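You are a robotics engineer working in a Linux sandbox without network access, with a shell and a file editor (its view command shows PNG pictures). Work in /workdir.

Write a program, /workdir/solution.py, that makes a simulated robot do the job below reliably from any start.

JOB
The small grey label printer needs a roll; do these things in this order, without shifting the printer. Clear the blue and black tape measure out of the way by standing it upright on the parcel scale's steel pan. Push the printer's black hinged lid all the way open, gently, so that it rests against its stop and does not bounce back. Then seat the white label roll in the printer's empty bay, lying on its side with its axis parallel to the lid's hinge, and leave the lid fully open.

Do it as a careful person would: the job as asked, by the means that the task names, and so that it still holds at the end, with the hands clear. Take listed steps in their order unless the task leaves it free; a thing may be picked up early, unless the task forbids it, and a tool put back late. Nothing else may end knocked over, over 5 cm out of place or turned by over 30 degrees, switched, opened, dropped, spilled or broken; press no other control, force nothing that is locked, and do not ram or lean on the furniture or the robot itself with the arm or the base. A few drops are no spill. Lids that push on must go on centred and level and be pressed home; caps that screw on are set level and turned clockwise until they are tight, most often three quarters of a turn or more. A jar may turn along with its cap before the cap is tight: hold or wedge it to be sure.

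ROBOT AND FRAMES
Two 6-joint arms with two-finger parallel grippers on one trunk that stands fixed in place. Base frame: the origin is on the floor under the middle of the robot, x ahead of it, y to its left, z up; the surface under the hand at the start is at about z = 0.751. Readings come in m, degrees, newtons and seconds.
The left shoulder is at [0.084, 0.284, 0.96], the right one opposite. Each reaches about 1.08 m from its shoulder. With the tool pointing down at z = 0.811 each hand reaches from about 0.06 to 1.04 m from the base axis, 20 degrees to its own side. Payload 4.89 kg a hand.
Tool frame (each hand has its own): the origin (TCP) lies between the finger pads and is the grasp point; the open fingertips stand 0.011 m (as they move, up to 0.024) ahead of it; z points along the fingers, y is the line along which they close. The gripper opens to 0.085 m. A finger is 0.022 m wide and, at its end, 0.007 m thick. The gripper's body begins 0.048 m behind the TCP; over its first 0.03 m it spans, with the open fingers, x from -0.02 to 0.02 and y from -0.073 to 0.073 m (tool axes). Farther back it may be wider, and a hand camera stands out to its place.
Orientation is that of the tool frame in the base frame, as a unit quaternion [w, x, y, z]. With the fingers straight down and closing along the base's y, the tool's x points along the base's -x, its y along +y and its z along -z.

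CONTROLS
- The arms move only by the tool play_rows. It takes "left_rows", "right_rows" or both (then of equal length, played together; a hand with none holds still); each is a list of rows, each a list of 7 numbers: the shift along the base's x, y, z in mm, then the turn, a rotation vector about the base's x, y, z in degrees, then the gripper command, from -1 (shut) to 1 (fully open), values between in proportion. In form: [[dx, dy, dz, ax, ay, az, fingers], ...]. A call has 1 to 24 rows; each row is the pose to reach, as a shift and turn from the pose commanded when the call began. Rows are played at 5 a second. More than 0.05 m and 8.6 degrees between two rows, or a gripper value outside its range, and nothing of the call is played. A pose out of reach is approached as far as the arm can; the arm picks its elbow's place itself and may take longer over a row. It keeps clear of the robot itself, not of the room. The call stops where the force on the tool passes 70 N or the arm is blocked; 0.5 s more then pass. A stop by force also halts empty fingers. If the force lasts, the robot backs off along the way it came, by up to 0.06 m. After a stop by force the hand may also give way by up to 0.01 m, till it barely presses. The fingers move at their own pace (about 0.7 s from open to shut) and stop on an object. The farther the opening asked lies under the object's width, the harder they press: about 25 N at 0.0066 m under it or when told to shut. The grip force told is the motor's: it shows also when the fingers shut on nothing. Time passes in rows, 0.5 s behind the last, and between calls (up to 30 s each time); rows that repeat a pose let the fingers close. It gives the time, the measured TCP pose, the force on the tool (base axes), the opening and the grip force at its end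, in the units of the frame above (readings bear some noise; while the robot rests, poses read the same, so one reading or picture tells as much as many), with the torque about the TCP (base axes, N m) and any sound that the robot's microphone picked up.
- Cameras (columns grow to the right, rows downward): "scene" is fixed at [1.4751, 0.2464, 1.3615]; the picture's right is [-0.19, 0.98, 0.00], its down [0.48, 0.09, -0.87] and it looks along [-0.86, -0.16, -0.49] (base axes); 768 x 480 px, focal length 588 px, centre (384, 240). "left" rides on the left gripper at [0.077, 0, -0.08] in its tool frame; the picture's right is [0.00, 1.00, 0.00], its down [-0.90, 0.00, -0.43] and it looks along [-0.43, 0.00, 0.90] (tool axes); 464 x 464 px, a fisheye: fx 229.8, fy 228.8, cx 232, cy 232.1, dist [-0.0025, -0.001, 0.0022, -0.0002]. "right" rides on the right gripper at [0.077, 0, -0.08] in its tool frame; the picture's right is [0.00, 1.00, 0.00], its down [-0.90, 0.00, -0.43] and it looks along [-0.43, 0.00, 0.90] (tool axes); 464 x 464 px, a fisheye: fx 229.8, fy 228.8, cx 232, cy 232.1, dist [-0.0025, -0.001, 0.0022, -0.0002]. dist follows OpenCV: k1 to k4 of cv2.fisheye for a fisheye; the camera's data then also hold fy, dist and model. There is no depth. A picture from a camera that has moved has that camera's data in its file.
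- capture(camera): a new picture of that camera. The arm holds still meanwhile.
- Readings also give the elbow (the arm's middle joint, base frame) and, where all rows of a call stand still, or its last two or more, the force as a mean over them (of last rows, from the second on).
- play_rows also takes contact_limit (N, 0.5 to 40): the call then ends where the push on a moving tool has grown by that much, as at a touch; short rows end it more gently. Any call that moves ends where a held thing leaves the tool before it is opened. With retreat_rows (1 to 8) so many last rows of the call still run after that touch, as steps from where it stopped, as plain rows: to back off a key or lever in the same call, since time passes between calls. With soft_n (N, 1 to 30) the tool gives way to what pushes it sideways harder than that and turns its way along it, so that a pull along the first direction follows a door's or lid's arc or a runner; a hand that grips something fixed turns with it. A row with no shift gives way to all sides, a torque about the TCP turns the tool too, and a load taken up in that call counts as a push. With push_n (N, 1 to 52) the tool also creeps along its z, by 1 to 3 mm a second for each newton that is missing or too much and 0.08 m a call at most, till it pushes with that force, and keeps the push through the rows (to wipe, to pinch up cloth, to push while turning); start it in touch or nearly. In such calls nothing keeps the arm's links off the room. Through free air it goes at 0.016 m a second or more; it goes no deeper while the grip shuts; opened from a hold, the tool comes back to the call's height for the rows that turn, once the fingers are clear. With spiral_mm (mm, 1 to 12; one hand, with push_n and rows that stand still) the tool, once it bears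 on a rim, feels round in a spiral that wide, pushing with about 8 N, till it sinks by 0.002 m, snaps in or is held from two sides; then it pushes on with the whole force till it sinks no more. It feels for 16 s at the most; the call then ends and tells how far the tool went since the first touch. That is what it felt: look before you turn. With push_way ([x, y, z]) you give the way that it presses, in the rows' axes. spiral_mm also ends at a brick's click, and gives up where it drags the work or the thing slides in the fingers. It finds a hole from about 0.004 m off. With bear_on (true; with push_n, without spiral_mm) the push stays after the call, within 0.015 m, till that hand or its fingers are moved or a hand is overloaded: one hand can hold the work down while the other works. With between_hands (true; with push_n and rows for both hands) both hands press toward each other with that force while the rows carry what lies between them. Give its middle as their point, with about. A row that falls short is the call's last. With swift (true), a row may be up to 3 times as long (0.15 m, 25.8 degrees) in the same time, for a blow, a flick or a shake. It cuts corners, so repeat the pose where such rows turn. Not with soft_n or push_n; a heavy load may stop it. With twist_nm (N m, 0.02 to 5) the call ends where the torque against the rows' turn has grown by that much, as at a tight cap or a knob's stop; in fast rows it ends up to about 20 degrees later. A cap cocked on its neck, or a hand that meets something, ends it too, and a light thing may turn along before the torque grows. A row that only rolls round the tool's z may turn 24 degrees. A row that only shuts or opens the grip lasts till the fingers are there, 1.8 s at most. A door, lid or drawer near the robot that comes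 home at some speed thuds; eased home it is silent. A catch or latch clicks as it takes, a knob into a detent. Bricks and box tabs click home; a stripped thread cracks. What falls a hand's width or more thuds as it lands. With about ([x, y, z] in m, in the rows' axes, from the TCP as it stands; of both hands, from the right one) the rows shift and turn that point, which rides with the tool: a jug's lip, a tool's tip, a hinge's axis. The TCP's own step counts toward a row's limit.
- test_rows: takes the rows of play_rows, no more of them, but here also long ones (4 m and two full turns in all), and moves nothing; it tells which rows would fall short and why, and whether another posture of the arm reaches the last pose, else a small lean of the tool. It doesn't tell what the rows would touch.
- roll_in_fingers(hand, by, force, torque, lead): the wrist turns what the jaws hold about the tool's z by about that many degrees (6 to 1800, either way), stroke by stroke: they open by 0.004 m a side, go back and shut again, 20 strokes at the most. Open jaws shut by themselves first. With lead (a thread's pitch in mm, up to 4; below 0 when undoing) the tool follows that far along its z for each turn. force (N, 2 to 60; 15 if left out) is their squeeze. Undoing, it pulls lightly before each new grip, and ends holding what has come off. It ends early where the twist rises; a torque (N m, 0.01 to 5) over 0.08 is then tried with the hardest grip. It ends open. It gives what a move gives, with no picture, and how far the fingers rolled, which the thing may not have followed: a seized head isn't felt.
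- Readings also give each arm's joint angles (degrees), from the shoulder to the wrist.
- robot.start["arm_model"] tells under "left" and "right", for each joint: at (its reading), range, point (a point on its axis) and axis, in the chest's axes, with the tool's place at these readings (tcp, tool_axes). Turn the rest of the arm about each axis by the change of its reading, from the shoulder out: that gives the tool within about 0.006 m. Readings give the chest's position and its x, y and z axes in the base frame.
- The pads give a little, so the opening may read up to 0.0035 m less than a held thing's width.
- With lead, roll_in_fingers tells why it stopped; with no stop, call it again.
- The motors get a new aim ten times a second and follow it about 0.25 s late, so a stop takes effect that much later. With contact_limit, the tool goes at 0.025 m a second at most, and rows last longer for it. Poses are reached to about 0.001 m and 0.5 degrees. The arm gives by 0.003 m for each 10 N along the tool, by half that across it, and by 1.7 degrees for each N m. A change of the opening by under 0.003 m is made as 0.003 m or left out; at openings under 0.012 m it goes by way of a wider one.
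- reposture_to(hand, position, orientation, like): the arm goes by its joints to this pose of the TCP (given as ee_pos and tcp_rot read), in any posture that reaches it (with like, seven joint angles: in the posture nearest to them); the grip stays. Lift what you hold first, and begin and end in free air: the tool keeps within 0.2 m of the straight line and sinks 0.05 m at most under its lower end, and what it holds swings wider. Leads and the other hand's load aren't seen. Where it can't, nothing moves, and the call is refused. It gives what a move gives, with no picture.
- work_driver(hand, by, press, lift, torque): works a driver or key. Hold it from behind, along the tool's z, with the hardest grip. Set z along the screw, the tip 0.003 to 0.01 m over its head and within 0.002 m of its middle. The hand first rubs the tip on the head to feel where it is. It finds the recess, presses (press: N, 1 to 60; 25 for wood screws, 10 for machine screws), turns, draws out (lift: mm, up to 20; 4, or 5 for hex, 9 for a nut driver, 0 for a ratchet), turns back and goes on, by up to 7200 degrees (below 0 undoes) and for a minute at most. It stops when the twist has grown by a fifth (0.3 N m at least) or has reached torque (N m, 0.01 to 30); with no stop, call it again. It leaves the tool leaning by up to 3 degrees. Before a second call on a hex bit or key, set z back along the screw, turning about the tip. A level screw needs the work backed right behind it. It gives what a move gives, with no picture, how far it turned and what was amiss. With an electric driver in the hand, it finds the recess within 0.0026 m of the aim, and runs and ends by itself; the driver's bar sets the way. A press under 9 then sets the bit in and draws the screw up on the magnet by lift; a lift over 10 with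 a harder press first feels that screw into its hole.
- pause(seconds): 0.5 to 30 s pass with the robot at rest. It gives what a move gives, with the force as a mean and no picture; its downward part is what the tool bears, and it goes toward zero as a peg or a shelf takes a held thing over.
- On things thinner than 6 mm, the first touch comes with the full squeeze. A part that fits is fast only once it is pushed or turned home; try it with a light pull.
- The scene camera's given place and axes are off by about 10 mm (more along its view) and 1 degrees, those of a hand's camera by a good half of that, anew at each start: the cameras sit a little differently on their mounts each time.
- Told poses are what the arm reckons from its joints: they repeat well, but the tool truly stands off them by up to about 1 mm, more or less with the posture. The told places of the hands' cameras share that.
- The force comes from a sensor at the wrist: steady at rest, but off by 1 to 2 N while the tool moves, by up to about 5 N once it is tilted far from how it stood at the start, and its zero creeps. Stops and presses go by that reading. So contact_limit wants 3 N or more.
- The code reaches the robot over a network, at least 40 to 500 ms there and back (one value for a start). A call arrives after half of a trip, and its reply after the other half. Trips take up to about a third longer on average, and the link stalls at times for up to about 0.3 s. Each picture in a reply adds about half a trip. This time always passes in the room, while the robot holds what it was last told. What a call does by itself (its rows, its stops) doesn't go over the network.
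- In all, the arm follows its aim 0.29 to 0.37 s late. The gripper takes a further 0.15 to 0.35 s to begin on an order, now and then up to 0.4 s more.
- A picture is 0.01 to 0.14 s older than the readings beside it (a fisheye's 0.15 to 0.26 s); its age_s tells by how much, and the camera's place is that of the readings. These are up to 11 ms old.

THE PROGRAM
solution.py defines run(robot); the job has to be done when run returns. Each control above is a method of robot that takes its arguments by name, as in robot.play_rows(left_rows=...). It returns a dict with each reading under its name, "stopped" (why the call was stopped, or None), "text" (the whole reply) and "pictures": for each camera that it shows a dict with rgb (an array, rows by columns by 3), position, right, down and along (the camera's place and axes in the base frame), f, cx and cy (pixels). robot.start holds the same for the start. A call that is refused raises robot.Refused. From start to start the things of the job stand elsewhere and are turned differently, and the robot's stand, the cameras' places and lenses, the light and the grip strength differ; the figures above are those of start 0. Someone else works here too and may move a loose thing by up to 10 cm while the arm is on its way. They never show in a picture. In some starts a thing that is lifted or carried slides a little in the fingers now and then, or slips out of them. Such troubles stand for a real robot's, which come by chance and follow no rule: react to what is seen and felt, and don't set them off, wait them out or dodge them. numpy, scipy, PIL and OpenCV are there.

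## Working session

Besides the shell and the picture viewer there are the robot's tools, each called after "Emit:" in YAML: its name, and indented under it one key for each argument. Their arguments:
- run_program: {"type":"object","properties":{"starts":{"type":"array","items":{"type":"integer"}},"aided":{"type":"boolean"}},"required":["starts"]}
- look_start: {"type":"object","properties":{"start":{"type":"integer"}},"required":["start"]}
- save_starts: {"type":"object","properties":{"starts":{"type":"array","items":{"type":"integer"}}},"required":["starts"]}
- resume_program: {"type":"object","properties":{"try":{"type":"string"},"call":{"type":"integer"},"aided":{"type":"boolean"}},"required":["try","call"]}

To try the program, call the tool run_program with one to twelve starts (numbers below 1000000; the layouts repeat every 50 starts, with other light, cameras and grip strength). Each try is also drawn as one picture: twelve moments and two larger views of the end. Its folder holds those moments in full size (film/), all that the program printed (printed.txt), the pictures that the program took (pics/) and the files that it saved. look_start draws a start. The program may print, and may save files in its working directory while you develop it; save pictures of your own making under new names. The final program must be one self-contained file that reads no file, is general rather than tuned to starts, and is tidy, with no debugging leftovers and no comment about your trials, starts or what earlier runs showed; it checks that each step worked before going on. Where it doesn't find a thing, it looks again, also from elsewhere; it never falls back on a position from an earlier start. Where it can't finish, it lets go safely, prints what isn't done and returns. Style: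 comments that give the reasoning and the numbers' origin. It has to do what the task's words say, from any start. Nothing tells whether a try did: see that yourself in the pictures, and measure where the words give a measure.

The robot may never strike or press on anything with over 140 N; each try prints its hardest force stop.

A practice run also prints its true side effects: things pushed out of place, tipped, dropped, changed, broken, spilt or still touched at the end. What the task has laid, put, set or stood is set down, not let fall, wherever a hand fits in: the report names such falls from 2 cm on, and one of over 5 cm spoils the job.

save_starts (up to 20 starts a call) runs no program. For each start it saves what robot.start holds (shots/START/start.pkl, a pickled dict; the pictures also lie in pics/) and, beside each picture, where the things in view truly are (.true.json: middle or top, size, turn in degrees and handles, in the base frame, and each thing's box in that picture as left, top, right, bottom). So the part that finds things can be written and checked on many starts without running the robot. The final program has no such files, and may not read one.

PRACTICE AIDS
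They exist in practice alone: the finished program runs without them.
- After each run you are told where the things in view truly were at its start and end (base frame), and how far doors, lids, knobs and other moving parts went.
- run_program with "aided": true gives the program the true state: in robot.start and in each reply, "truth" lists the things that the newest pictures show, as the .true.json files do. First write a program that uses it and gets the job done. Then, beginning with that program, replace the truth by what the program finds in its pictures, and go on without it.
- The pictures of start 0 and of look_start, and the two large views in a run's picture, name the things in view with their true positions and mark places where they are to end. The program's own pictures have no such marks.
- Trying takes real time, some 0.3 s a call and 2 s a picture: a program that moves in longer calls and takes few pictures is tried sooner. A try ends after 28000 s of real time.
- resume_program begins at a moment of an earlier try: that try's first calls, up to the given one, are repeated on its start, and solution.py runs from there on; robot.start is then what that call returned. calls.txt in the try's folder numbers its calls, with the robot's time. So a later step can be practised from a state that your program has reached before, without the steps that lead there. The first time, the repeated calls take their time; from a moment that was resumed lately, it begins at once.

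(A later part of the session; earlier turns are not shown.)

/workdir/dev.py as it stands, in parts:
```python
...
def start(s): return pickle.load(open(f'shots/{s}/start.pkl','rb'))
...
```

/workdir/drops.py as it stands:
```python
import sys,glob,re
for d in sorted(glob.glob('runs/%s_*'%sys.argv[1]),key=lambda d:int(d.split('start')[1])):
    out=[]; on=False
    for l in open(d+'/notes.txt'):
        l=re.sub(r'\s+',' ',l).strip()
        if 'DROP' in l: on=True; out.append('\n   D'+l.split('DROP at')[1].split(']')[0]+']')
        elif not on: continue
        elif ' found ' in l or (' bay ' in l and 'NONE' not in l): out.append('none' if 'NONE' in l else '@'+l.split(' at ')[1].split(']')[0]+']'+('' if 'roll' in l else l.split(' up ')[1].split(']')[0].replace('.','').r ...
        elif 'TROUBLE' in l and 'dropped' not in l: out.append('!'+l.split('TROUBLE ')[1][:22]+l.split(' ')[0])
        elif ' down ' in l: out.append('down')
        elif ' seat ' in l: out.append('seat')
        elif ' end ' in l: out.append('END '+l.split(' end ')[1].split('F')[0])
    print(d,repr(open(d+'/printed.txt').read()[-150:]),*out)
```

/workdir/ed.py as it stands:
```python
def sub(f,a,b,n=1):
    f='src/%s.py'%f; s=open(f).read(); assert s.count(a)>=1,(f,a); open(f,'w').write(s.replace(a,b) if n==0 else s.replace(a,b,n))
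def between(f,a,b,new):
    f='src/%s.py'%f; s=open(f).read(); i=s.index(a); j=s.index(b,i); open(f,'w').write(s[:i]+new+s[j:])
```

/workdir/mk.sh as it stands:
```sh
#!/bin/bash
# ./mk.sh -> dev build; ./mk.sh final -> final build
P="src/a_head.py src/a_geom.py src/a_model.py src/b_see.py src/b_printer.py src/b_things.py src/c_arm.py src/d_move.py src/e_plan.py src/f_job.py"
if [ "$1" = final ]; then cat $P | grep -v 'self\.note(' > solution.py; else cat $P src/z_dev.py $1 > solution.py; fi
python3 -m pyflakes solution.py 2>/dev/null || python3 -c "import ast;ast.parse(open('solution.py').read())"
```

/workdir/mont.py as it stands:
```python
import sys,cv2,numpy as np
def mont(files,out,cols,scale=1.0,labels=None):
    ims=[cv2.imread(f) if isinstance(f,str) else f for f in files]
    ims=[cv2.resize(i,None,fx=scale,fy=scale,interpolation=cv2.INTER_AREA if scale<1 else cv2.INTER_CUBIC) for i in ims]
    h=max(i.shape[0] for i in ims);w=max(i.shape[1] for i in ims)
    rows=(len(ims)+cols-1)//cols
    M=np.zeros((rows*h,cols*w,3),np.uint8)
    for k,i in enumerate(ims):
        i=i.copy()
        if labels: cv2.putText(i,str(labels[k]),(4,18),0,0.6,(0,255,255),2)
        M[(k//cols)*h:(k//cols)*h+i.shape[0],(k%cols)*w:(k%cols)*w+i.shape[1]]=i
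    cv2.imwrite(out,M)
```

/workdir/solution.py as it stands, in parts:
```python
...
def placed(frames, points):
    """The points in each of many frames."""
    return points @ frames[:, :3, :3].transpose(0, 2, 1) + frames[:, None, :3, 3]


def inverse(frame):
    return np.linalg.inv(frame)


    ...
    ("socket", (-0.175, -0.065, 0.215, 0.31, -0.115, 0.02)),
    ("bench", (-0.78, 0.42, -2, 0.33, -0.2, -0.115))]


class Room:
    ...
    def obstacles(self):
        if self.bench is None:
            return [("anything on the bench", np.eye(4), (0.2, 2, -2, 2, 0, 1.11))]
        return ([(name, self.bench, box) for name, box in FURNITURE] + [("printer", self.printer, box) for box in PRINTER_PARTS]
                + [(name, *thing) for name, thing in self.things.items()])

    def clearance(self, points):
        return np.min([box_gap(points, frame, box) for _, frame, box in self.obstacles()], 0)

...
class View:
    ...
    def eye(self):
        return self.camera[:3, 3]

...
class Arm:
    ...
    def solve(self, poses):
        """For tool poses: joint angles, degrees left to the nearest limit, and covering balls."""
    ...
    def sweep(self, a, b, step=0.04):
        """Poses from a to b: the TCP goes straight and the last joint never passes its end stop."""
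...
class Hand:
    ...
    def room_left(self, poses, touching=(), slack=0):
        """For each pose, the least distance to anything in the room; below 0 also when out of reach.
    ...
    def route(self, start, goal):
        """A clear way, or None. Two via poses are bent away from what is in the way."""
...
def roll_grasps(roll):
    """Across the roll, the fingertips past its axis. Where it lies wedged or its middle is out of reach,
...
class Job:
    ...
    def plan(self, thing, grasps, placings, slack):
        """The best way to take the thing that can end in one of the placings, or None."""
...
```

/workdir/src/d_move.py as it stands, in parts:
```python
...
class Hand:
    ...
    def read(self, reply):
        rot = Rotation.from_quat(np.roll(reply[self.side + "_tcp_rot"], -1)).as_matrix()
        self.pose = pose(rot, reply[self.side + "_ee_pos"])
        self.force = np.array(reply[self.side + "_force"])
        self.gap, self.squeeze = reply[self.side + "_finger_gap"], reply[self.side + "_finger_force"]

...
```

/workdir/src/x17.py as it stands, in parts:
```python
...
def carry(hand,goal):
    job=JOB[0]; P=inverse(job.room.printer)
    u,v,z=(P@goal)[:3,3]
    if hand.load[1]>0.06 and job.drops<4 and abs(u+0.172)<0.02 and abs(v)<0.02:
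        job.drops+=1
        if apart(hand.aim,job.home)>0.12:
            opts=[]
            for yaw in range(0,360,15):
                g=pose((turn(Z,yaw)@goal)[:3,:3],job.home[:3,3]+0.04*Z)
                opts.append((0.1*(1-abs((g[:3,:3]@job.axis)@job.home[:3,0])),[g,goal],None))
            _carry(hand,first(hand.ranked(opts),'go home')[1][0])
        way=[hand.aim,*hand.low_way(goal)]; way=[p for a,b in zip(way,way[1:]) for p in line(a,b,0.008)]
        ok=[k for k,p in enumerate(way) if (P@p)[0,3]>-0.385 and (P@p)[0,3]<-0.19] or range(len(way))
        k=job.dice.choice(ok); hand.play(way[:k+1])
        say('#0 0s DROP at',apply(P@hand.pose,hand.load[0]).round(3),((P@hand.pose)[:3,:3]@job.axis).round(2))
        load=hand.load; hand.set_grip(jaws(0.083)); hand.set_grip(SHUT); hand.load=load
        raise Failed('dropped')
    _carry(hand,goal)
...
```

Emit:
run_program:
  starts: [40002,40108,40214,40337,40446,40519]
  aided: true

```text
start 40002: the program ran to its end; ended at 1201 s after 345 calls; force stops 0; side effects: none; picture: runs/081_start40002/film.png
truly, at the start (base frame, m): tape measure middle [0.857, 0.166, 0.913], turned -92.0 degrees; scale platter top [0.791, -0.162, 0.816], turned -92.0 degrees; printer lid middle [0.856, 0.166, 0.874], turned to -0.0 degrees (shut 0.0, open 100.0); label roll middle [0.502, -0.071, 0.795], turned -41.0 degrees; bench lamp switch middle [0.491, 0.417, 1.149], turned to 8.0 degrees (shut -8.0, open 8.0); daylight lamp box middle [0.493, -0.361, 0.868], turned -92.0 degrees; print button middle [0.744, 0.215, 0.883], slid to -0.0 (shut 0.0, open 0.003); printer switch middle [0.741, 0.125, 0.883], turned to -8.0 degrees (shut -8.0, open 8.0); short carton flap middle [0.742, -0.426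, 1.053], turned to 120.0 degrees (shut 0.0, open 120.0); tare button middle [0.625, -0.218, 0.804], slid to -0.0 (shut 0.0, open 0.003)
truly, at the end (base frame, m): tape measure middle [0.796, -0.167, 0.85], turned -154.0 degrees; scale platter top [0.791, -0.162, 0.816], turned -92.0 degrees; printer lid middle [0.929, 0.163, 0.934], turned to 100.0 degrees (shut 0.0, open 100.0); label roll middle [0.852, 0.167, 0.814], turned 88.0 degrees; bench lamp switch middle [0.491, 0.417, 1.149], turned to 8.0 degrees (shut -8.0, open 8.0); long carton flap middle [0.584, -0.685, 1.057], turned to 120.0 degrees (shut 0.0, open 120.0); daylight lamp box middle [0.486, -0.496, 0.868], turned -87.0 degrees; short carton flap middle [0.742, -0.426, 1.053], turned to 120.0 degrees (shut 0.0, open 120.0); daylight lamp box middle [0.484, -0.631, 0.868], turned -96.0 degrees; daylight lamp box middle [0.493, -0.361, 0.868], turned -92.0 degrees; daylight lamp box middle [0.682, -0.497, 0.879], turned -2.0 degrees; daylight lamp box middle [0.679, -0.573, 0.879], turned -2.0 degrees
truly, parts that move: printer lid turns from 0 (shut) to 100 (open) degrees: -0 at the start, -0 to 100 on the way, 100 at the end; bench lamp switch turns from -8 (shut) to 8 (open) degrees: 8 at the start, 8 to 8 on the way, 8 at the end; print button slides from 0 (shut) to 3 (open) mm: -0 at the start, -0 to -0 on the way, -0 at the end; printer switch turns from -8 (shut) to 8 (open) degrees: -8 at the start, -8 to -8 on the way, -8 at the end; short carton flap turns from 0 (shut) to 120 (open) degrees: 120 at the start, 120 to 120 on the way, 120 at the end; tare button slides from 0 (shut) to 3 (open) mm: -0 at the start, -0 to -0 on the way, -0 at the end; long carton flap turns from 0 (shut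) to 120 (open) degrees: 120 at the start, 120 to 120 on the way, 120 at the end; long carton flap turns from 0 (shut) to 120 (open) degrees: 120 at the start, 120 to 120 on the way, 120 at the end

start 40108: the program ran to its end; ended at 1458 s after 526 calls; force stops 0; side effects: printer switch was changed; label roll is still touched; picture: runs/081_start40108/film.png
truly, at the start (base frame, m): tape measure middle [0.849, 0.22, 0.906], turned -87.0 degrees; scale platter top [0.81, -0.113, 0.809], turned -87.0 degrees; printer lid middle [0.847, 0.22, 0.867], turned to -0.0 degrees (shut 0.0, open 100.0); label roll middle [0.42, -0.189, 0.788], turned 61.0 degrees; bench lamp switch middle [0.464, 0.439, 1.142], turned to 8.0 degrees (shut -8.0, open 8.0); daylight lamp box middle [0.529, -0.336, 0.861], turned -87.0 degrees; tare button middle [0.649, -0.182, 0.797], slid to -0.0 (shut 0.0, open 0.003); short carton flap middle [0.783, -0.38, 1.045], turned to 120.0 degrees (shut 0.0, open 120.0); scale switch middle [0.652, -0.247, 0.797], turned to 8.0 degrees (shut -8.0, open 8.0); parcel scale middle [0.78, -0.114, 0.78], turned -87.0 degrees; daylight lamp box middle [0.534, -0.471, 0.861], turned -82.0 degrees; print button middle [0.732, 0.259, 0.875], slid to -0.0 (shut 0.0, open 0.003); printer switch middle [0.737, 0.169, 0.876], turned to -8.0 degrees (shut -8.0, open 8.0); daylight lamp box middle [0.729, -0.456, 0.872], turned 3.0 degrees
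truly, at the end (base frame, m): tape measure middle [0.809, -0.108, 0.843], turned -146.0 degrees; scale platter top [0.81, -0.113, 0.809], turned -87.0 degrees; printer lid middle [0.92, 0.223, 0.927], turned to 99.6 degrees (shut 0.0, open 100.0); label roll middle [0.2, -0.06, 0.786], turned 90.0 degrees; long carton flap middle [0.647, -0.651, 1.05], turned to 120.0 degrees (shut 0.0, open 120.0); daylight lamp box middle [0.534, -0.471, 0.861], turned -82.0 degrees; daylight lamp box middle [0.543, -0.606, 0.861], turned -91.0 degrees; daylight lamp box middle [0.529, -0.336, 0.861], turned -87.0 degrees; short carton flap middle [0.783, -0.38, 1.045], turned to 120.0 degrees (shut 0.0, open 120.0)
truly, parts that move: printer lid turns from 0 (shut) to 100 (open) degrees: -0 at the start, -0 to 100 on the way, 99.6 at the end; bench lamp switch turns from -8 (shut) to 8 (open) degrees: 8 at the start, 8 to 8 on the way, 8 at the end; tare button slides from 0 (shut) to 3 (open) mm: -0 at the start, -0 to -0 on the way, -0 at the end; short carton flap turns from 0 (shut) to 120 (open) degrees: 120 at the start, 120 to 120 on the way, 120 at the end; scale switch turns from -8 (shut) to 8 (open) degrees: 8 at the start, 8 to 8 on the way, 8 at the end; print button slides from 0 (shut) to 3 (open) mm: -0 at the start, -0 to -0 on the way, -0 at the end; printer switch turns from -8 (shut) to 8 (open) degrees: -8 at the start, -8 to 8 on the way, 8 at the end; long carton flap turns from 0 (shut) to 120 (open) degrees: 120 at the start, 120 to 120 on the way, 120 at the end
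solution.py:1271: RuntimeWarning: invalid value encountered in arccos
  self.note("grip", np.degrees(np.arccos(-grasp[2, 2])), apart(hand.aim, grasp), (inverse(better) @ grasp)[:3, 3])
Giving up: the fingers did not get round the roll. Not done: seat the roll.

start 40214: the program ran to its end; ended at 1032 s after 336 calls; force stops 0; side effects: none; picture: runs/081_start40214/film.png
truly, at the start (base frame, m): tape measure middle [0.846, 0.19, 0.908], turned -88.0 degrees; scale platter top [0.802, -0.158, 0.812], turned -88.0 degrees; printer lid middle [0.845, 0.19, 0.869], turned to -0.0 degrees (shut 0.0, open 100.0); label roll middle [0.261, -0.136, 0.791], turned 163.0 degrees; bench lamp switch middle [0.464, 0.414, 1.144], turned to 8.0 degrees (shut -8.0, open 8.0); daylight lamp box middle [0.52, -0.362, 0.864], turned -88.0 degrees; short carton flap middle [0.773, -0.409, 1.048], turned to 120.0 degrees (shut 0.0, open 120.0); print button middle [0.73, 0.23, 0.878], slid to -0.0 (shut 0.0, open 0.003); printer switch middle [0.733, 0.141, 0.878], turned to -8.0 degrees (shut -8.0, open 8.0); tare button middle [0.64, -0.225, 0.799], slid to -0.0 (shut 0.0, open 0.003); scale switch middle [0.642, -0.29, 0.799], turned to 8.0 degrees (shut -8.0, open 8.0); daylight lamp box middle [0.523, -0.497, 0.864], turned -83.0 degrees; cleaning rag middle [0.343, 0.293, 0.752], its own corners [[0.201, 0.334, 0.751], [0.203, 0.331, 0.753], [0.459, 0.375, 0.753], [0.459, 0.377, 0.752]], 52% lying open; label printer middle [0.763, 0.187, 0.814], turned -88.0 degrees
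truly, at the end (base frame, m): tape measure middle [0.796, -0.15, 0.845], turned -146.0 degrees; scale platter top [0.802, -0.159, 0.812], turned -88.0 degrees; printer lid middle [0.918, 0.194, 0.93], turned to 99.8 degrees (shut 0.0, open 100.0); label roll middle [0.84, 0.193, 0.81], turned 93.0 degrees; bench lamp switch middle [0.464, 0.414, 1.144], turned to 8.0 degrees (shut -8.0, open 8.0); long carton flap middle [0.634, -0.679, 1.053], turned to 120.0 degrees (shut 0.0, open 120.0); daylight lamp box middle [0.523, -0.497, 0.864], turned -83.0 degrees; short carton flap middle [0.773, -0.409, 1.048], turned to 120.0 degrees (shut 0.0, open 120.0); daylight lamp box middle [0.52, -0.362, 0.864], turned -88.0 degrees; daylight lamp box middle [0.531, -0.632, 0.864], turned -92.0 degrees
truly, parts that move: printer lid turns from 0 (shut) to 100 (open) degrees: -0 at the start, -0 to 100 on the way, 99.8 at the end; bench lamp switch turns from -8 (shut) to 8 (open) degrees: 8 at the start, 8 to 8 on the way, 8 at the end; short carton flap turns from 0 (shut) to 120 (open) degrees: 120 at the start, 120 to 120 on the way, 120 at the end; print button slides from 0 (shut) to 3 (open) mm: -0 at the start, -0 to -0 on the way, -0 at the end; printer switch turns from -8 (shut) to 8 (open) degrees: -8 at the start, -8 to -4.7 on the way, -8 at the end; tare button slides from 0 (shut) to 3 (open) mm: -0 at the start, -0 to -0 on the way, -0 at the end; scale switch turns from -8 (shut) to 8 (open) degrees: 8 at the start, 8 to 8 on the way, 8 at the end; long carton flap turns from 0 (shut) to 120 (open) degrees: 120 at the start, 120 to 120 on the way, 120 at the end

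start 40337: the program ran to its end; ended at 1414 s after 455 calls; force stops 0; side effects: none; picture: runs/081_start40337/film.png
truly, at the start (base frame, m): tape measure middle [0.883, 0.117, 0.912], turned -94.0 degrees; scale platter top [0.754, -0.13, 0.816], turned -11.0 degrees; printer lid middle [0.882, 0.117, 0.873], turned to -0.0 degrees (shut 0.0, open 100.0); label roll middle [0.366, 0.095, 0.795], turned 7.0 degrees; bench lamp switch middle [0.526, 0.38, 1.148], turned to 8.0 degrees (shut -8.0, open 8.0); print button middle [0.772, 0.17, 0.882], slid to -0.0 (shut 0.0, open 0.003); cleaning rag middle [0.393, 0.273, 0.756], its own corners [[0.257, 0.329, 0.756], [0.259, 0.326, 0.757], [0.517, 0.343, 0.757], [0.518, 0.344, 0.756]], 52% lying open; printer switch middle [0.766, 0.08, 0.882], turned to -8.0 degrees (shut -8.0, open 8.0); daylight lamp box middle [0.5, -0.398, 0.868], turned -94.0 degrees
truly, at the end (base frame, m): tape measure middle [0.756, -0.128, 0.849], turned -132.0 degrees; scale platter top [0.754, -0.13, 0.816], turned -11.0 degrees; printer lid middle [0.954, 0.112, 0.934], turned to 99.8 degrees (shut 0.0, open 100.0); label roll middle [0.877, 0.117, 0.814], turned -94.0 degrees; bench lamp switch middle [0.526, 0.38, 1.148], turned to 8.0 degrees (shut -8.0, open 8.0); long carton flap middle [0.581, -0.724, 1.057], turned to 120.0 degrees (shut 0.0, open 120.0); short carton flap middle [0.747, -0.471, 1.052], turned to 120.0 degrees (shut 0.0, open 120.0); daylight lamp box middle [0.489, -0.532, 0.868], turned -89.0 degrees; daylight lamp box middle [0.5, -0.398, 0.868], turned -94.0 degrees; daylight lamp box middle [0.483, -0.667, 0.868], turned -98.0 degrees; daylight lamp box middle [0.685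, -0.54, 0.879], turned -4.0 degrees
truly, parts that move: printer lid turns from 0 (shut) to 100 (open) degrees: -0 at the start, -0 to 100 on the way, 99.8 at the end; bench lamp switch turns from -8 (shut) to 8 (open) degrees: 8 at the start, 8 to 8 on the way, 8 at the end; print button slides from 0 (shut) to 3 (open) mm: -0 at the start, -0 to -0 on the way, -0 at the end; printer switch turns from -8 (shut) to 8 (open) degrees: -8 at the start, -8 to -8 on the way, -8 at the end; long carton flap turns from 0 (shut) to 120 (open) degrees: 120 at the start, 120 to 120 on the way, 120 at the end; short carton flap turns from 0 (shut) to 120 (open) degrees: 120 at the start, 120 to 120 on the way, 120 at the end; tare button slides from 0 (shut) to 3 (open) mm: -0 at the start, -0 to -0 on the way, -0 at the end; scale switch turns from -8 (shut) to 8 (open) degrees: 8 at the start, 8 to 8 on the way, 8 at the end

start 40446: the program ran to its end; ended at 1276 s after 473 calls; force stops 0; side effects: none; picture: runs/081_start40446/film.png
truly, at the start (base frame, m): tape measure middle [0.894, 0.179, 0.909], turned -94.0 degrees; scale platter top [0.724, -0.116, 0.813], turned 173.0 degrees; printer lid middle [0.892, 0.179, 0.87], turned to -0.0 degrees (shut 0.0, open 100.0); label roll middle [0.308, 0.0, 0.792], turned -108.0 degrees; bench lamp switch middle [0.535, 0.439, 1.145], turned to 8.0 degrees (shut -8.0, open 8.0); daylight lamp box middle [0.515, -0.338, 0.865], turned -94.0 degrees; short carton flap middle [0.762, -0.41, 1.049], turned to 120.0 degrees (shut 0.0, open 120.0); cleaning rag middle [0.403, 0.331, 0.753], its own corners [[0.266, 0.386, 0.753], [0.268, 0.383, 0.754], [0.527, 0.402, 0.754], [0.527, 0.404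, 0.753]], 52% lying open; print button middle [0.782, 0.231, 0.879], slid to -0.0 (shut 0.0, open 0.003); parcel scale middle [0.727, -0.086, 0.784], turned 173.0 degrees; scale switch middle [0.617, 0.062, 0.8], turned to 8.0 degrees (shut -8.0, open 8.0); printer switch middle [0.777, 0.141, 0.879], turned to -8.0 degrees (shut -8.0, open 8.0); tare button middle [0.682, 0.054, 0.8], slid to -0.0 (shut 0.0, open 0.003); daylight lamp box middle [0.504, -0.473, 0.865], turned -89.0 degrees
truly, at the end (base frame, m): tape measure middle [0.722, -0.114, 0.846], turned -108.0 degrees; scale platter top [0.723, -0.117, 0.813], turned 173.0 degrees; printer lid middle [0.966, 0.174, 0.931], turned to 100.0 degrees (shut 0.0, open 100.0); label roll middle [0.889, 0.182, 0.811], turned -94.0 degrees; long carton flap middle [0.597, -0.664, 1.054], turned to 120.0 degrees (shut 0.0, open 120.0); daylight lamp box middle [0.504, -0.473, 0.865], turned -89.0 degrees; daylight lamp box middle [0.499, -0.608, 0.865], turned -98.0 degrees; short carton flap middle [0.762, -0.41, 1.049], turned to 120.0 degrees (shut 0.0, open 120.0); daylight lamp box middle [0.515, -0.338, 0.865], turned -94.0 degrees; daylight lamp box middle [0.489, -0.737, 0.865], turned -91.0 degrees
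truly, parts that move: printer lid turns from 0 (shut) to 100 (open) degrees: -0 at the start, -0 to 100 on the way, 100 at the end; bench lamp switch turns from -8 (shut) to 8 (open) degrees: 8 at the start, 8 to 8 on the way, 8 at the end; short carton flap turns from 0 (shut) to 120 (open) degrees: 120 at the start, 120 to 120 on the way, 120 at the end; print button slides from 0 (shut) to 3 (open) mm: -0 at the start, -0 to 3 on the way, -0 at the end; scale switch turns from -8 (shut) to 8 (open) degrees: 8 at the start, 8 to 8 on the way, 8 at the end; printer switch turns from -8 (shut) to 8 (open) degrees: -8 at the start, -8 to -8 on the way, -8 at the end; tare button slides from 0 (shut) to 3 (open) mm: -0 at the start, -0 to -0 on the way, -0 at the end; long carton flap turns from 0 (shut) to 120 (open) degrees: 120 at the start, 120 to 120 on the way, 120 at the end

start 40519: the program ran to its end; ended at 790 s after 250 calls; force stops 0; side effects: none; picture: runs/081_start40519/film.png
truly, at the start (base frame, m): tape measure middle [0.71, -0.037, 0.904], turned 51.0 degrees; scale platter top [0.961, 0.184, 0.808], turned 51.0 degrees; printer lid middle [0.712, -0.038, 0.866], turned to -0.0 degrees (shut 0.0, open 100.0); label roll middle [1.003, -0.182, 0.788], turned 175.0 degrees; label printer plug middle [0.607, -0.259, 0.82], turned 141.0 degrees; print button middle [0.771, -0.145, 0.874], slid to -0.0 (shut 0.0, open 0.003); long carton flap middle [0.73, 0.462, 0.995], turned to -0.2 degrees (shut 0.0, open 120.0); bench lamp switch middle [0.851, -0.458, 1.14], turned to 8.0 degrees (shut -8.0, open 8.0); long carton flap middle [0.822, 0.387, 0.995], turned to -0.2 degrees (shut 0.0, open 120.0); printer switch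 middle [0.828, -0.075, 0.874], turned to -8.0 degrees (shut -8.0, open 8.0); label printer cord middle [0.65, -0.18, 0.758]; label printer middle [0.775, -0.09, 0.81], turned 51.0 degrees
truly, at the end (base frame, m): tape measure middle [0.863, 0.137, 0.841], turned 52.0 degrees; scale platter top [0.961, 0.184, 0.808], turned 51.0 degrees; printer lid middle [0.654, 0.007, 0.926], turned to 100.0 degrees (shut 0.0, open 100.0); label roll middle [0.714, -0.041, 0.806], turned 51.0 degrees; long carton flap middle [0.73, 0.462, 0.995], turned to -0.2 degrees (shut 0.0, open 120.0); bench lamp switch middle [0.851, -0.458, 1.14], turned to 8.0 degrees (shut -8.0, open 8.0)
truly, parts that move: printer lid turns from 0 (shut) to 100 (open) degrees: -0 at the start, -0 to 100 on the way, 100 at the end; print button slides from 0 (shut) to 3 (open) mm: -0 at the start, -0 to -0 on the way, -0 at the end; long carton flap turns from 0 (shut) to 120 (open) degrees: -0.2 at the start, -0.2 to -0.2 on the way, -0.2 at the end; bench lamp switch turns from -8 (shut) to 8 (open) degrees: 8 at the start, 8 to 8 on the way, 8 at the end; long carton flap turns from 0 (shut) to 120 (open) degrees: -0.2 at the start, -0.2 to -0.2 on the way, -0.2 at the end; printer switch turns from -8 (shut) to 8 (open) degrees: -8 at the start, -8 to -8 on the way, -8 at the end; long carton flap turns from 0 (shut) to 120 (open) degrees: -0.2 at the start, -0.2 to -0.2 on the way, -0.2 at the end; tare button slides from 0 (shut) to 3 (open) mm: -0 at the start, -0 to -0 on the way, -0 at the end
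```

```bash
cd /workdir && python3 drops.py 081
```

```text
runs/081_start40002 '' 
   D [-0.225 -0.057 0.081] none none none none none none none none none none none none none none none @[-0.674 0.154 -0.078] 
   D [-0.339 -0.178 0.017] @[-0.429 -0.098 -0.068] down @[-0.381 0.019 -0.078] 
   D [-0.247 -0.079 0.073] @[-0.346 -0.131 -0.074] down @[-0.381 0.017 -0.078] 
   D [-0.369 -0.208 0.008] @[-0.46 -0.401 -0.078] seat @[-0.066 0. -0.059] @[-0.111 -0.335 -0.023][0 0 1] END lid 100.0 [ 0. -1. 0.] [ 0. 0. -1.] 
runs/081_start40108 '-grasp[2, 2])), apart(hand.aim, grasp), (inverse(better) @ grasp)[:3, 3])\nGiving up: the fingers did not get round the roll. Not done: seat the roll.\n' 
   D [-0.22 -0.053 0.082] none none none @[-0.702 -0.061 -0.078] !the fingers did not ge#170 @[-0.701 -0.061 -0.078] !the fingers did not ge#187 @[-0.701 -0.061 -0.078] 
   D [-0.276 -0.117 0.039] none none none @[-0.698 -0.034 -0.078] !the fingers did not ge#251 @[-0.698 -0.034 -0.078] !the fingers did not ge#268 @[-0.698 -0.034 -0.078] 
   D [-0.346 -0.204 0.014] none none none none none none @[-0.72 -0.248 -0.078] !the fingers did not ge#330 @[-0.721 -0.249 -0.078] !the fingers did not ge#347 @[-0.721 -0.248 -0.078] !the fingers did not ge#364 @[-0.721 -0.249 -0.078] !the fingers did not ge#381 @[-0.721 -0.248 -0.078] !the fingers did not ge#398 @[-0.721 -0.249 -0.078] !the left arm did not g#408 @[-0.721 -0.248 -0.078] !the fingers did not ge#425 @[-0.721 -0.25 -0.078] !the left arm did not g#435 @[-0.721 -0.248 -0.078] !the fingers did not ge#452 @[-0.721 -0.25 -0.078] !the left arm did not g#462 @[-0.721 -0.248 -0.078] !the fingers did not ge#479 @[-0.721 -0.25 -0.078] !the left arm did not g#489 @[-0.721 -0.248 -0.078] !the fingers did not ge#507 @[-0.721 -0.248 -0.078] !the fingers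 did not ge#525 END lid 99.6 [ 0. -1. 0.] [0. 1. 0.] 
runs/081_start40214 '' 
   D [-0.269 -0.06 0.054] @[-0.283 -0.105 -0.049] 
   D [-0.274 -0.062 0.05 ] @[-0.286 -0.119 -0.065] down @[-0.378 0.019 -0.078] 
   D [-0.214 -0.026 0.084] none none none @[-0.702 -0.013 -0.078] !the fingers did not ge#233 @[-0.702 -0.013 -0.078] !the fingers did not ge#250 @[-0.702 -0.013 -0.078] 
   D [-0.298 -0.078 0.021] none none none @[-0.272 -0.103 -0.054] seat @[-0.066 0. -0.059] @[-0.128 -0.338 -0.023][0 0 1] END lid 99.8 [0. 2. 0.] [0. 0. 0.] 
runs/081_start40337 '' 
   D [-0.336 -0.029 -0.017] @[-0.525 0.037 -0.078] 
   D [-0.27 -0.024 0.202] none none none none none none none none none none none none @[-0.74 -0.072 -0.09 ] !the fingers did not ge#234 none @[-0.739 -0.07 -0.091] !the fingers did not ge#253 @[-0.741 -0.071 -0.092] !the fingers did not ge#270 @[-0.741 -0.072 -0.092] !the fingers did not ge#287 @[-0.741 -0.071 -0.092] !the fingers did not ge#304 @[-0.74 -0.071 -0.091] !the fingers did not ge#321 @[-0.741 -0.071 -0.092] !the fingers did not ge#338 @[-0.741 -0.071 -0.092] !the fingers did not ge#355 @[-0.741 -0.071 -0.091] !the fingers did not ge#372 @[-0.74 -0.071 -0.092] !the fingers did not ge#390 none @[-0.74 -0.069 -0.092] !the load has slipped o#411 @[-0.54 -0.094 -0.078] seat @[-0.066 0. -0.059] @[-0.171 -0.253 -0.024][0 0 1] END lid 99.8 [0. 0. 0.] [0. 0. 0.] 
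runs/081_start40446 '' 
   D [-0.283 -0.039 0.038] @[-0.279 -0.032 -0.035] !the load has slipped o#156 none none none none none none none none none none none none none none none @[-0.262 -0.037 -0.034] 
   D [-0.29 -0.055 0.03 ] @[-0.261 -0.049 -0.035] 
   D [-0.194 -0.009 0.089] !the printer's outline #306 !the printer's outline #323 !the printer's outline #351 !the printer's outline #368 !the printer's outline #396 @[-0.179 0.026 0.051] seat @[-0.066 0. -0.059] @[-0.213 -0.304 -0.024][0 0 1] END lid 100.0 [0. 0. 0.] [0. 0. 0.] 
runs/081_start40519 '' 
   D [-0.281 -0.037 0.104] @[-0.44 -0.131 -0.078] down @[ 0.18 0.026 -0.078] down !the arm has no room or#162 @[ 0.18 0.027 -0.078] down !the arm has no room or#183 @[ 0.181 0.027 -0.078] down !the arm has no room or#204 @[ 0.18 0.026 -0.078] seat @[-0.066 0. -0.059] @[-0.072 -0.235 -0.023][0 0 1] END lid 100.0 [-1. -1. 0.] [0. 0. 0.] 
```

```bash
cd /workdir; grep -n "#40[0-9]\|#43[0-5]" runs/081_start40108/notes.txt | cut -c1-250 | head; grep grip runs/081_start40108/notes.txt | cut -c1-160 | sed 's/lid.*F/F/' | head -20; python3 -c "
import glob
from mont import mont
a=sorted(glob.glob('runs/081_start40108/pics/*_left.png'))[-4:]+sorted(glob.glob('runs/081_start40337/pics/*_left.png'))[-26:-22]
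mont(a,'v/mbase.png',4,0.8,[x.split('/')[-1][:3] for x in a])"
```

```text
140:#400 0s check err at rib [ 0.6  0.  -0.7] 0.31 lid 99.6 60 100.5
141:#402 0s glimpse roll at [-0.721 -0.25  -0.078] up [0. 0. 1.] merit [1.18] err [-1.3 -0.9  1.3] -1.4 tilt 119
142:#407 0s found roll at [-0.721 -0.249 -0.078] up [0. 0. 1.] merit [1.16 1.94 1.39] err [-0.6 -0.6  1.3] 0.3 tilt 119
143:#408 1118s TROUBLE the left arm did not get through: it fell short lid 99.6 [ 0. -1.  0.] [0. 1. 0.] F [ 1.8  0.4 -0.5] gap 0.0848
152:#434 0s found roll at [-0.721 -0.25  -0.078] up [0. 0. 1.] merit [1.17 1.95 1.36] err [-1.  -0.5  1.3] -0.1 tilt 119
153:#435 1193s TROUBLE the left arm did not get through: it fell short lid 99.6 [ 0. -1.  0.] [0. 1. 0.] F [ 0.8 -0.2  0. ] gap 0.0848
#30 95s grip F [ 0.6  0.4 -0.3] gap 0.032 25.0 0.0 [0.0034 0.     0.0073]
#104 278s grip F [ 0.7 -0.8 -0.4] gap 0.0795 12.0 0.0 [ 0.0005 -0.     -0.0023]
#122 326s grip F [ 0.  -1.1 -1. ] gap 0.0795 12.9859 0.0 [ 0.0005 -0.0002 -0.0023]
#168 453s grip F [ 0.7 -0.8 -1.4] gap 0.0853 12.0 0.0277 [-0.0005  0.     -0.0023]
#185 498s grip F [ 0.6 -0.7 -1.1] gap 0.0853 12.0 0.0243 [-0.0005 -0.     -0.0023]
#201 543s grip F [-0.  -0.7 -0.9] gap 0.0795 19.1229 0.0 [ 0.0005  0.0006 -0.0023]
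#249 688s grip F [ 0.8 -0.1 -0.5] gap 0.0848 12.0 0.03 [-0.0005 -0.     -0.0023]
#266 731s grip F [ 0.6 -0.  -0.4] gap 0.0848 12.0 0.0288 [-0.0005 -0.     -0.0023]
#282 771s grip F [ 0.2 -0.2 -0.1] gap 0.0793 19.1229 0.0 [-0.0005 -0.0006 -0.0023]
#328 918s grip F [ 0.4 -0.8 -0.8] gap 0.0848 12.0 0.032 [ 0.0005  0.     -0.0023]
#345 960s grip F [ 1.2 -0.5 -1.1] gap 0.0848 12.0 0.0314 [ 0.0005  0.     -0.0023]
#362 1002s grip F [ 1.3 -1.3 -1.4] gap 0.0848 19.1229 0.0203 [ 0.0005  0.0006 -0.0023]
#379 1045s grip F [ 1.7 -1.6 -1. ] gap 0.0848 19.1229 0.0196 [ 0.0005  0.0006 -0.0023]
#396 1084s grip F [ 1.4 -1.2 -0.2] gap 0.0848 19.1229 0.0455 [-0.0005 -0.0006 -0.0023]
#423 1155s grip F [ 1.1 -0.1 -0.6] gap 0.0848 19.1229 0.0446 [-0.0005 -0.0006 -0.0023]
#450 1235s grip F [ 0.4 -1.2 -0.6] gap 0.0848 nan 0.029 [-0.018  -0.0001 -0.0024]
#477 1314s grip F [ 0.3 -0.5 -0.6] gap 0.0848 0.0 0.029 [ 0.018   0.0002 -0.0024]
#505 1400s grip F [ 1.  -0.7 -0.3] gap 0.0848 0.0 0.0283 [ 0.018   0.     -0.0024]
#523 1450s grip F [-0.1 -1.1 -0.4] gap 0.0848 0.0 0.0292 [ 0.018   0.     -0.0024]
```

View /workdir/v/mbase.png

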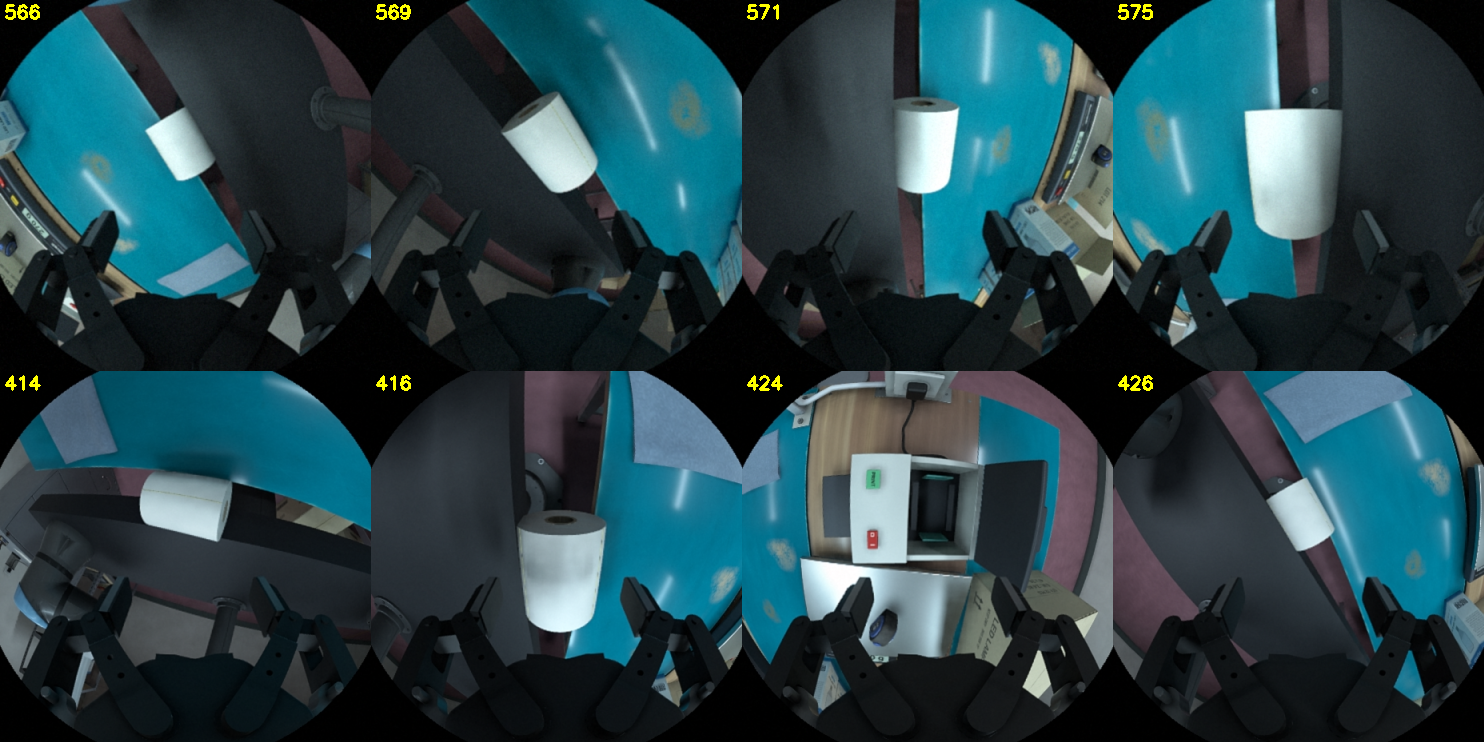

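```bash
cd /workdir && cat > e_tmp.py <<'EOF'
from ed import *
sub('a_model', '''    ("bench", (-0.78, 0.42, -2, 0.33, -0.2, -0.115))]
''', '''    ("bench", (-0.78, 0.42, -2, 0.33, -0.2, -0.115))]
PLATE = (-0.2, 0.16, -0.42, 0.42, 0.7, 0.798)  # in the base frame: the arms stand on it, and a lost roll may run up against it
''')
sub('a_model', '''                + [(name, *thing) for name, thing in self.things.items()])
''', '''                + [("plate", np.eye(4), PLATE)] + [(name, *thing) for name, thing in self.things.items()])
''')
EOF
python3 e_tmp.py; ./mk.sh; grep -v "check err\|glimpse" runs/081_start40519/notes.txt | sed 's/lid 100.*F/F/' | cut -c1-170 | tail -24 | head -20
cat > t104.py <<'EOF'
import pickle,numpy as np,dev,time,solution as S
from solution import *
run='081_start40519'
LL=pickle.load(open('runs/%s/log.pkl'%run,'rb')); C=pickle.load(open('runs/%s/calls.pkl'%run,'rb'))
class Rb: pass
def mk(call):
    L=[l for l in LL if l['n']<=call][-1]; rb=Rb(); rb.start=dict(dev.start(19)); rb.start.update([c for c in C if c[0]<=call and c[1]!='capture'][-1][3])
    job=Job(rb); room=job.room; job.hand=job.hands[L['camera']=='right']
    room.printer,room.bench,room.pan,room.things=L['printer'],L['bench'],L['pan'],dict(L['things']); return job
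job=mk(155); hand=job.hand; room=job.room; roll=room.things['roll'][0]
t=time.time(); taking,width,placing,end=job.plan(job.roll,list(roll_grasps(roll)),roll_placings,0); print('plan',time.time()-t)
del room.things['roll']; hand.load=(inverse(taking[1])@roll)[:3,3],0.064,0.08; hand.aim=taking[2]; goal=placing[0]
print(hand.side,hand.arm.solve([hand.aim,goal])[0].round(), hand.room_left([hand.aim,goal]))
way=np.array([hand.aim,*hand.arm.sweep(hand.aim,goal,0.03)]); middles=placed(way,hand.load[0][None]); heights=room.bench[2,3]+np.arange(-0.05,0.3,0.004)
clear=room.clearance(middles*(1,1,0)+heights[:,None]*Z)>hand.load[1]+0.01; span=np.linalg.norm(middles[...,:2]-middles[:,0,:2],axis=-1)
way[:,2,3]+=(heights[clear.argmax(1)]-span).max(1)-middles[:,0,2]
print(hand.room_left(way).round(3)); print(hand.arm.solve(way)[1].round())
rng=np.random.default_rng
for s in range(8):
    np.random.default_rng=lambda k:rng(s); t=time.time(); r=hand.route(way[0],goal); print(s,r is not None and len(r),round(time.time()-t,1),end='; ')
EOF
python3 t104.py
```

```text
#153 0s near roll at [ 0.18   0.026 -0.078] up [0. 0. 1.] merit [2.04] err [ 0.1  0.9 -0.6] 0.6 tilt 100
#156 492s grip lid 99.8 [-1. -1.  0.] [0. 0. 0.] F [0.9 0.8 4.7] gap 0.0796 0.0 0.0 [ 0.      0.     -0.0024]
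#160 502s down lid 99.8 [-1. -1.  0.] [0. 0. 0.] F [ 0.   0.1 -2.4] gap 0.0796 0.0009
#162 506s TROUBLE the arm has no room or reach to go home lid 99.8 [-1. -1.  0.] [0. 0. 0.] F [-0.   0.2 -0.4] gap 0.0853
#172 0s found roll at [ 0.18   0.027 -0.078] up [0. 0. 1.] merit [1.93 2.14 1.62] err [ 0.2  0.3 -0.6] -0.3 tilt 99
#174 0s near roll at [ 0.18   0.026 -0.078] up [0. 0. 1.] merit [2.04] err [ 0.5  0.2 -0.6] 0.1 tilt 99
#177 554s grip lid 99.8 [-1. -1.  0.] [0. 0. 0.] F [0.3 1.1 3. ] gap 0.0792 0.0 0.0 [ 0.      0.     -0.0024]
#181 564s down lid 99.8 [-1. -1.  0.] [0. 0. 0.] F [ 0.4  0.5 -2.6] gap 0.0792 0.0005
#183 568s TROUBLE the arm has no room or reach to go home lid 99.8 [-1. -1.  0.] [0. 0. 0.] F [-0.2  0.3 -0.3] gap 0.0853
#193 0s found roll at [ 0.181  0.027 -0.078] up [0. 0. 1.] merit [1.93 2.22 1.63] err [ 0.3  0.9 -0.6] -0.1 tilt 98
#195 0s near roll at [ 0.181  0.027 -0.078] up [0. 0. 1.] merit [2.07] err [ 0.3  0.8 -0.6] 0.1 tilt 98
#198 616s grip lid 99.8 [-1. -1.  0.] [0. 0. 0.] F [-0.   1.5  0.4] gap 0.0792 0.0 0.0 [-0.      0.     -0.0024]
#202 626s down lid 99.8 [-1. -1.  0.] [0. 0. 0.] F [-0.4  0.6 -3.4] gap 0.0792 -0.0002
#204 629s TROUBLE the arm has no room or reach to go home lid 99.8 [-1. -1.  0.] [0. 0. 0.] F [ 0.1  0.5 -0.5] gap 0.0853
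#213 0s found roll at [ 0.18   0.026 -0.078] up [0. 0. 1.] merit [2.   2.19 2.19] err [ 1.1  0.2 -0.6] -0.2 tilt 99
#215 0s near roll at [ 0.18   0.026 -0.078] up [0. 0. 1.] merit [2.19] err [ 0.7  0.2 -0.6] -0.4 tilt 99
#218 669s grip lid 99.8 [-1. -1.  0.] [0. 0. 0.] F [0.2 2.  0.6] gap 0.0792 0.0 0.0 [-0.      0.     -0.0024]
#223 707s seat lid 99.8 [-1. -1.  0.] [0. 0. 0.] F [ 0.2  0.5 -3.7] gap 0.0792 -0.0003
#233 0s bay roll at [-0.066  0.    -0.059] up [0. 0. 1.] merit [1.61 0.8  0.52] err [-0.6  0.8 -0.6] 0.5 tilt 83 1
#237 0s pan scal at [-0.118 -0.333 -0.057] up [0. 0. 1.] merit [] err [ 2.1  2.4 -0.6] -1.0 tilt None 0.5169
plan 2.958390235900879
right [[ 38.  37.  91. 128.  90. -23.]
 [ 10.  50.  45.  86.  80. -42.]] [0.003  0.0097]
[0.066 0.042 0.023 0.008 0.01  0.01  0.011 0.013 0.012 0.024 0.045 0.018 0.013 0.012]
[70. 69. 68. 67. 66. 63. 60. 58. 57. 57. 55. 54. 48. 42.]
0 15 0.5; 1 18 0.5; 2 16 0.5; 3 17 0.5; 4 22 0.6; 5 17 0.5; 6 15 0.5; 7 18 0.5; 
```

```bash
cd /workdir && sed -i "s/            _carry(hand,first(hand.ranked(opts),'go home')\[1\]\[0\])/            for o in hand.ranked(opts)[:1]: _carry(hand,o[1][0])/" src/x17.py && sed -i 's/np.degrees(np.arccos(-grasp\[2, 2\])), apart/np.degrees(np.arccos(-0.9999 * grasp[2, 2])), apart/' src/f_job.py && ./mk.sh src/x17.py && python3 - <<'EOF'
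s=open('/workdir/drops.py').read()
s=s.replace("print(d,repr(open(d+'/printed.txt').read()[-150:]),*out)","print(d,repr(open(d+'/printed.txt').read()[-150:]),re.sub(r'(none )+',lambda m:'none%d '%(len(m.group(0))//5),' '.join(out)))")
open('/workdir/drops.py','w').write(s)
EOF
```

```text
(no output)
```

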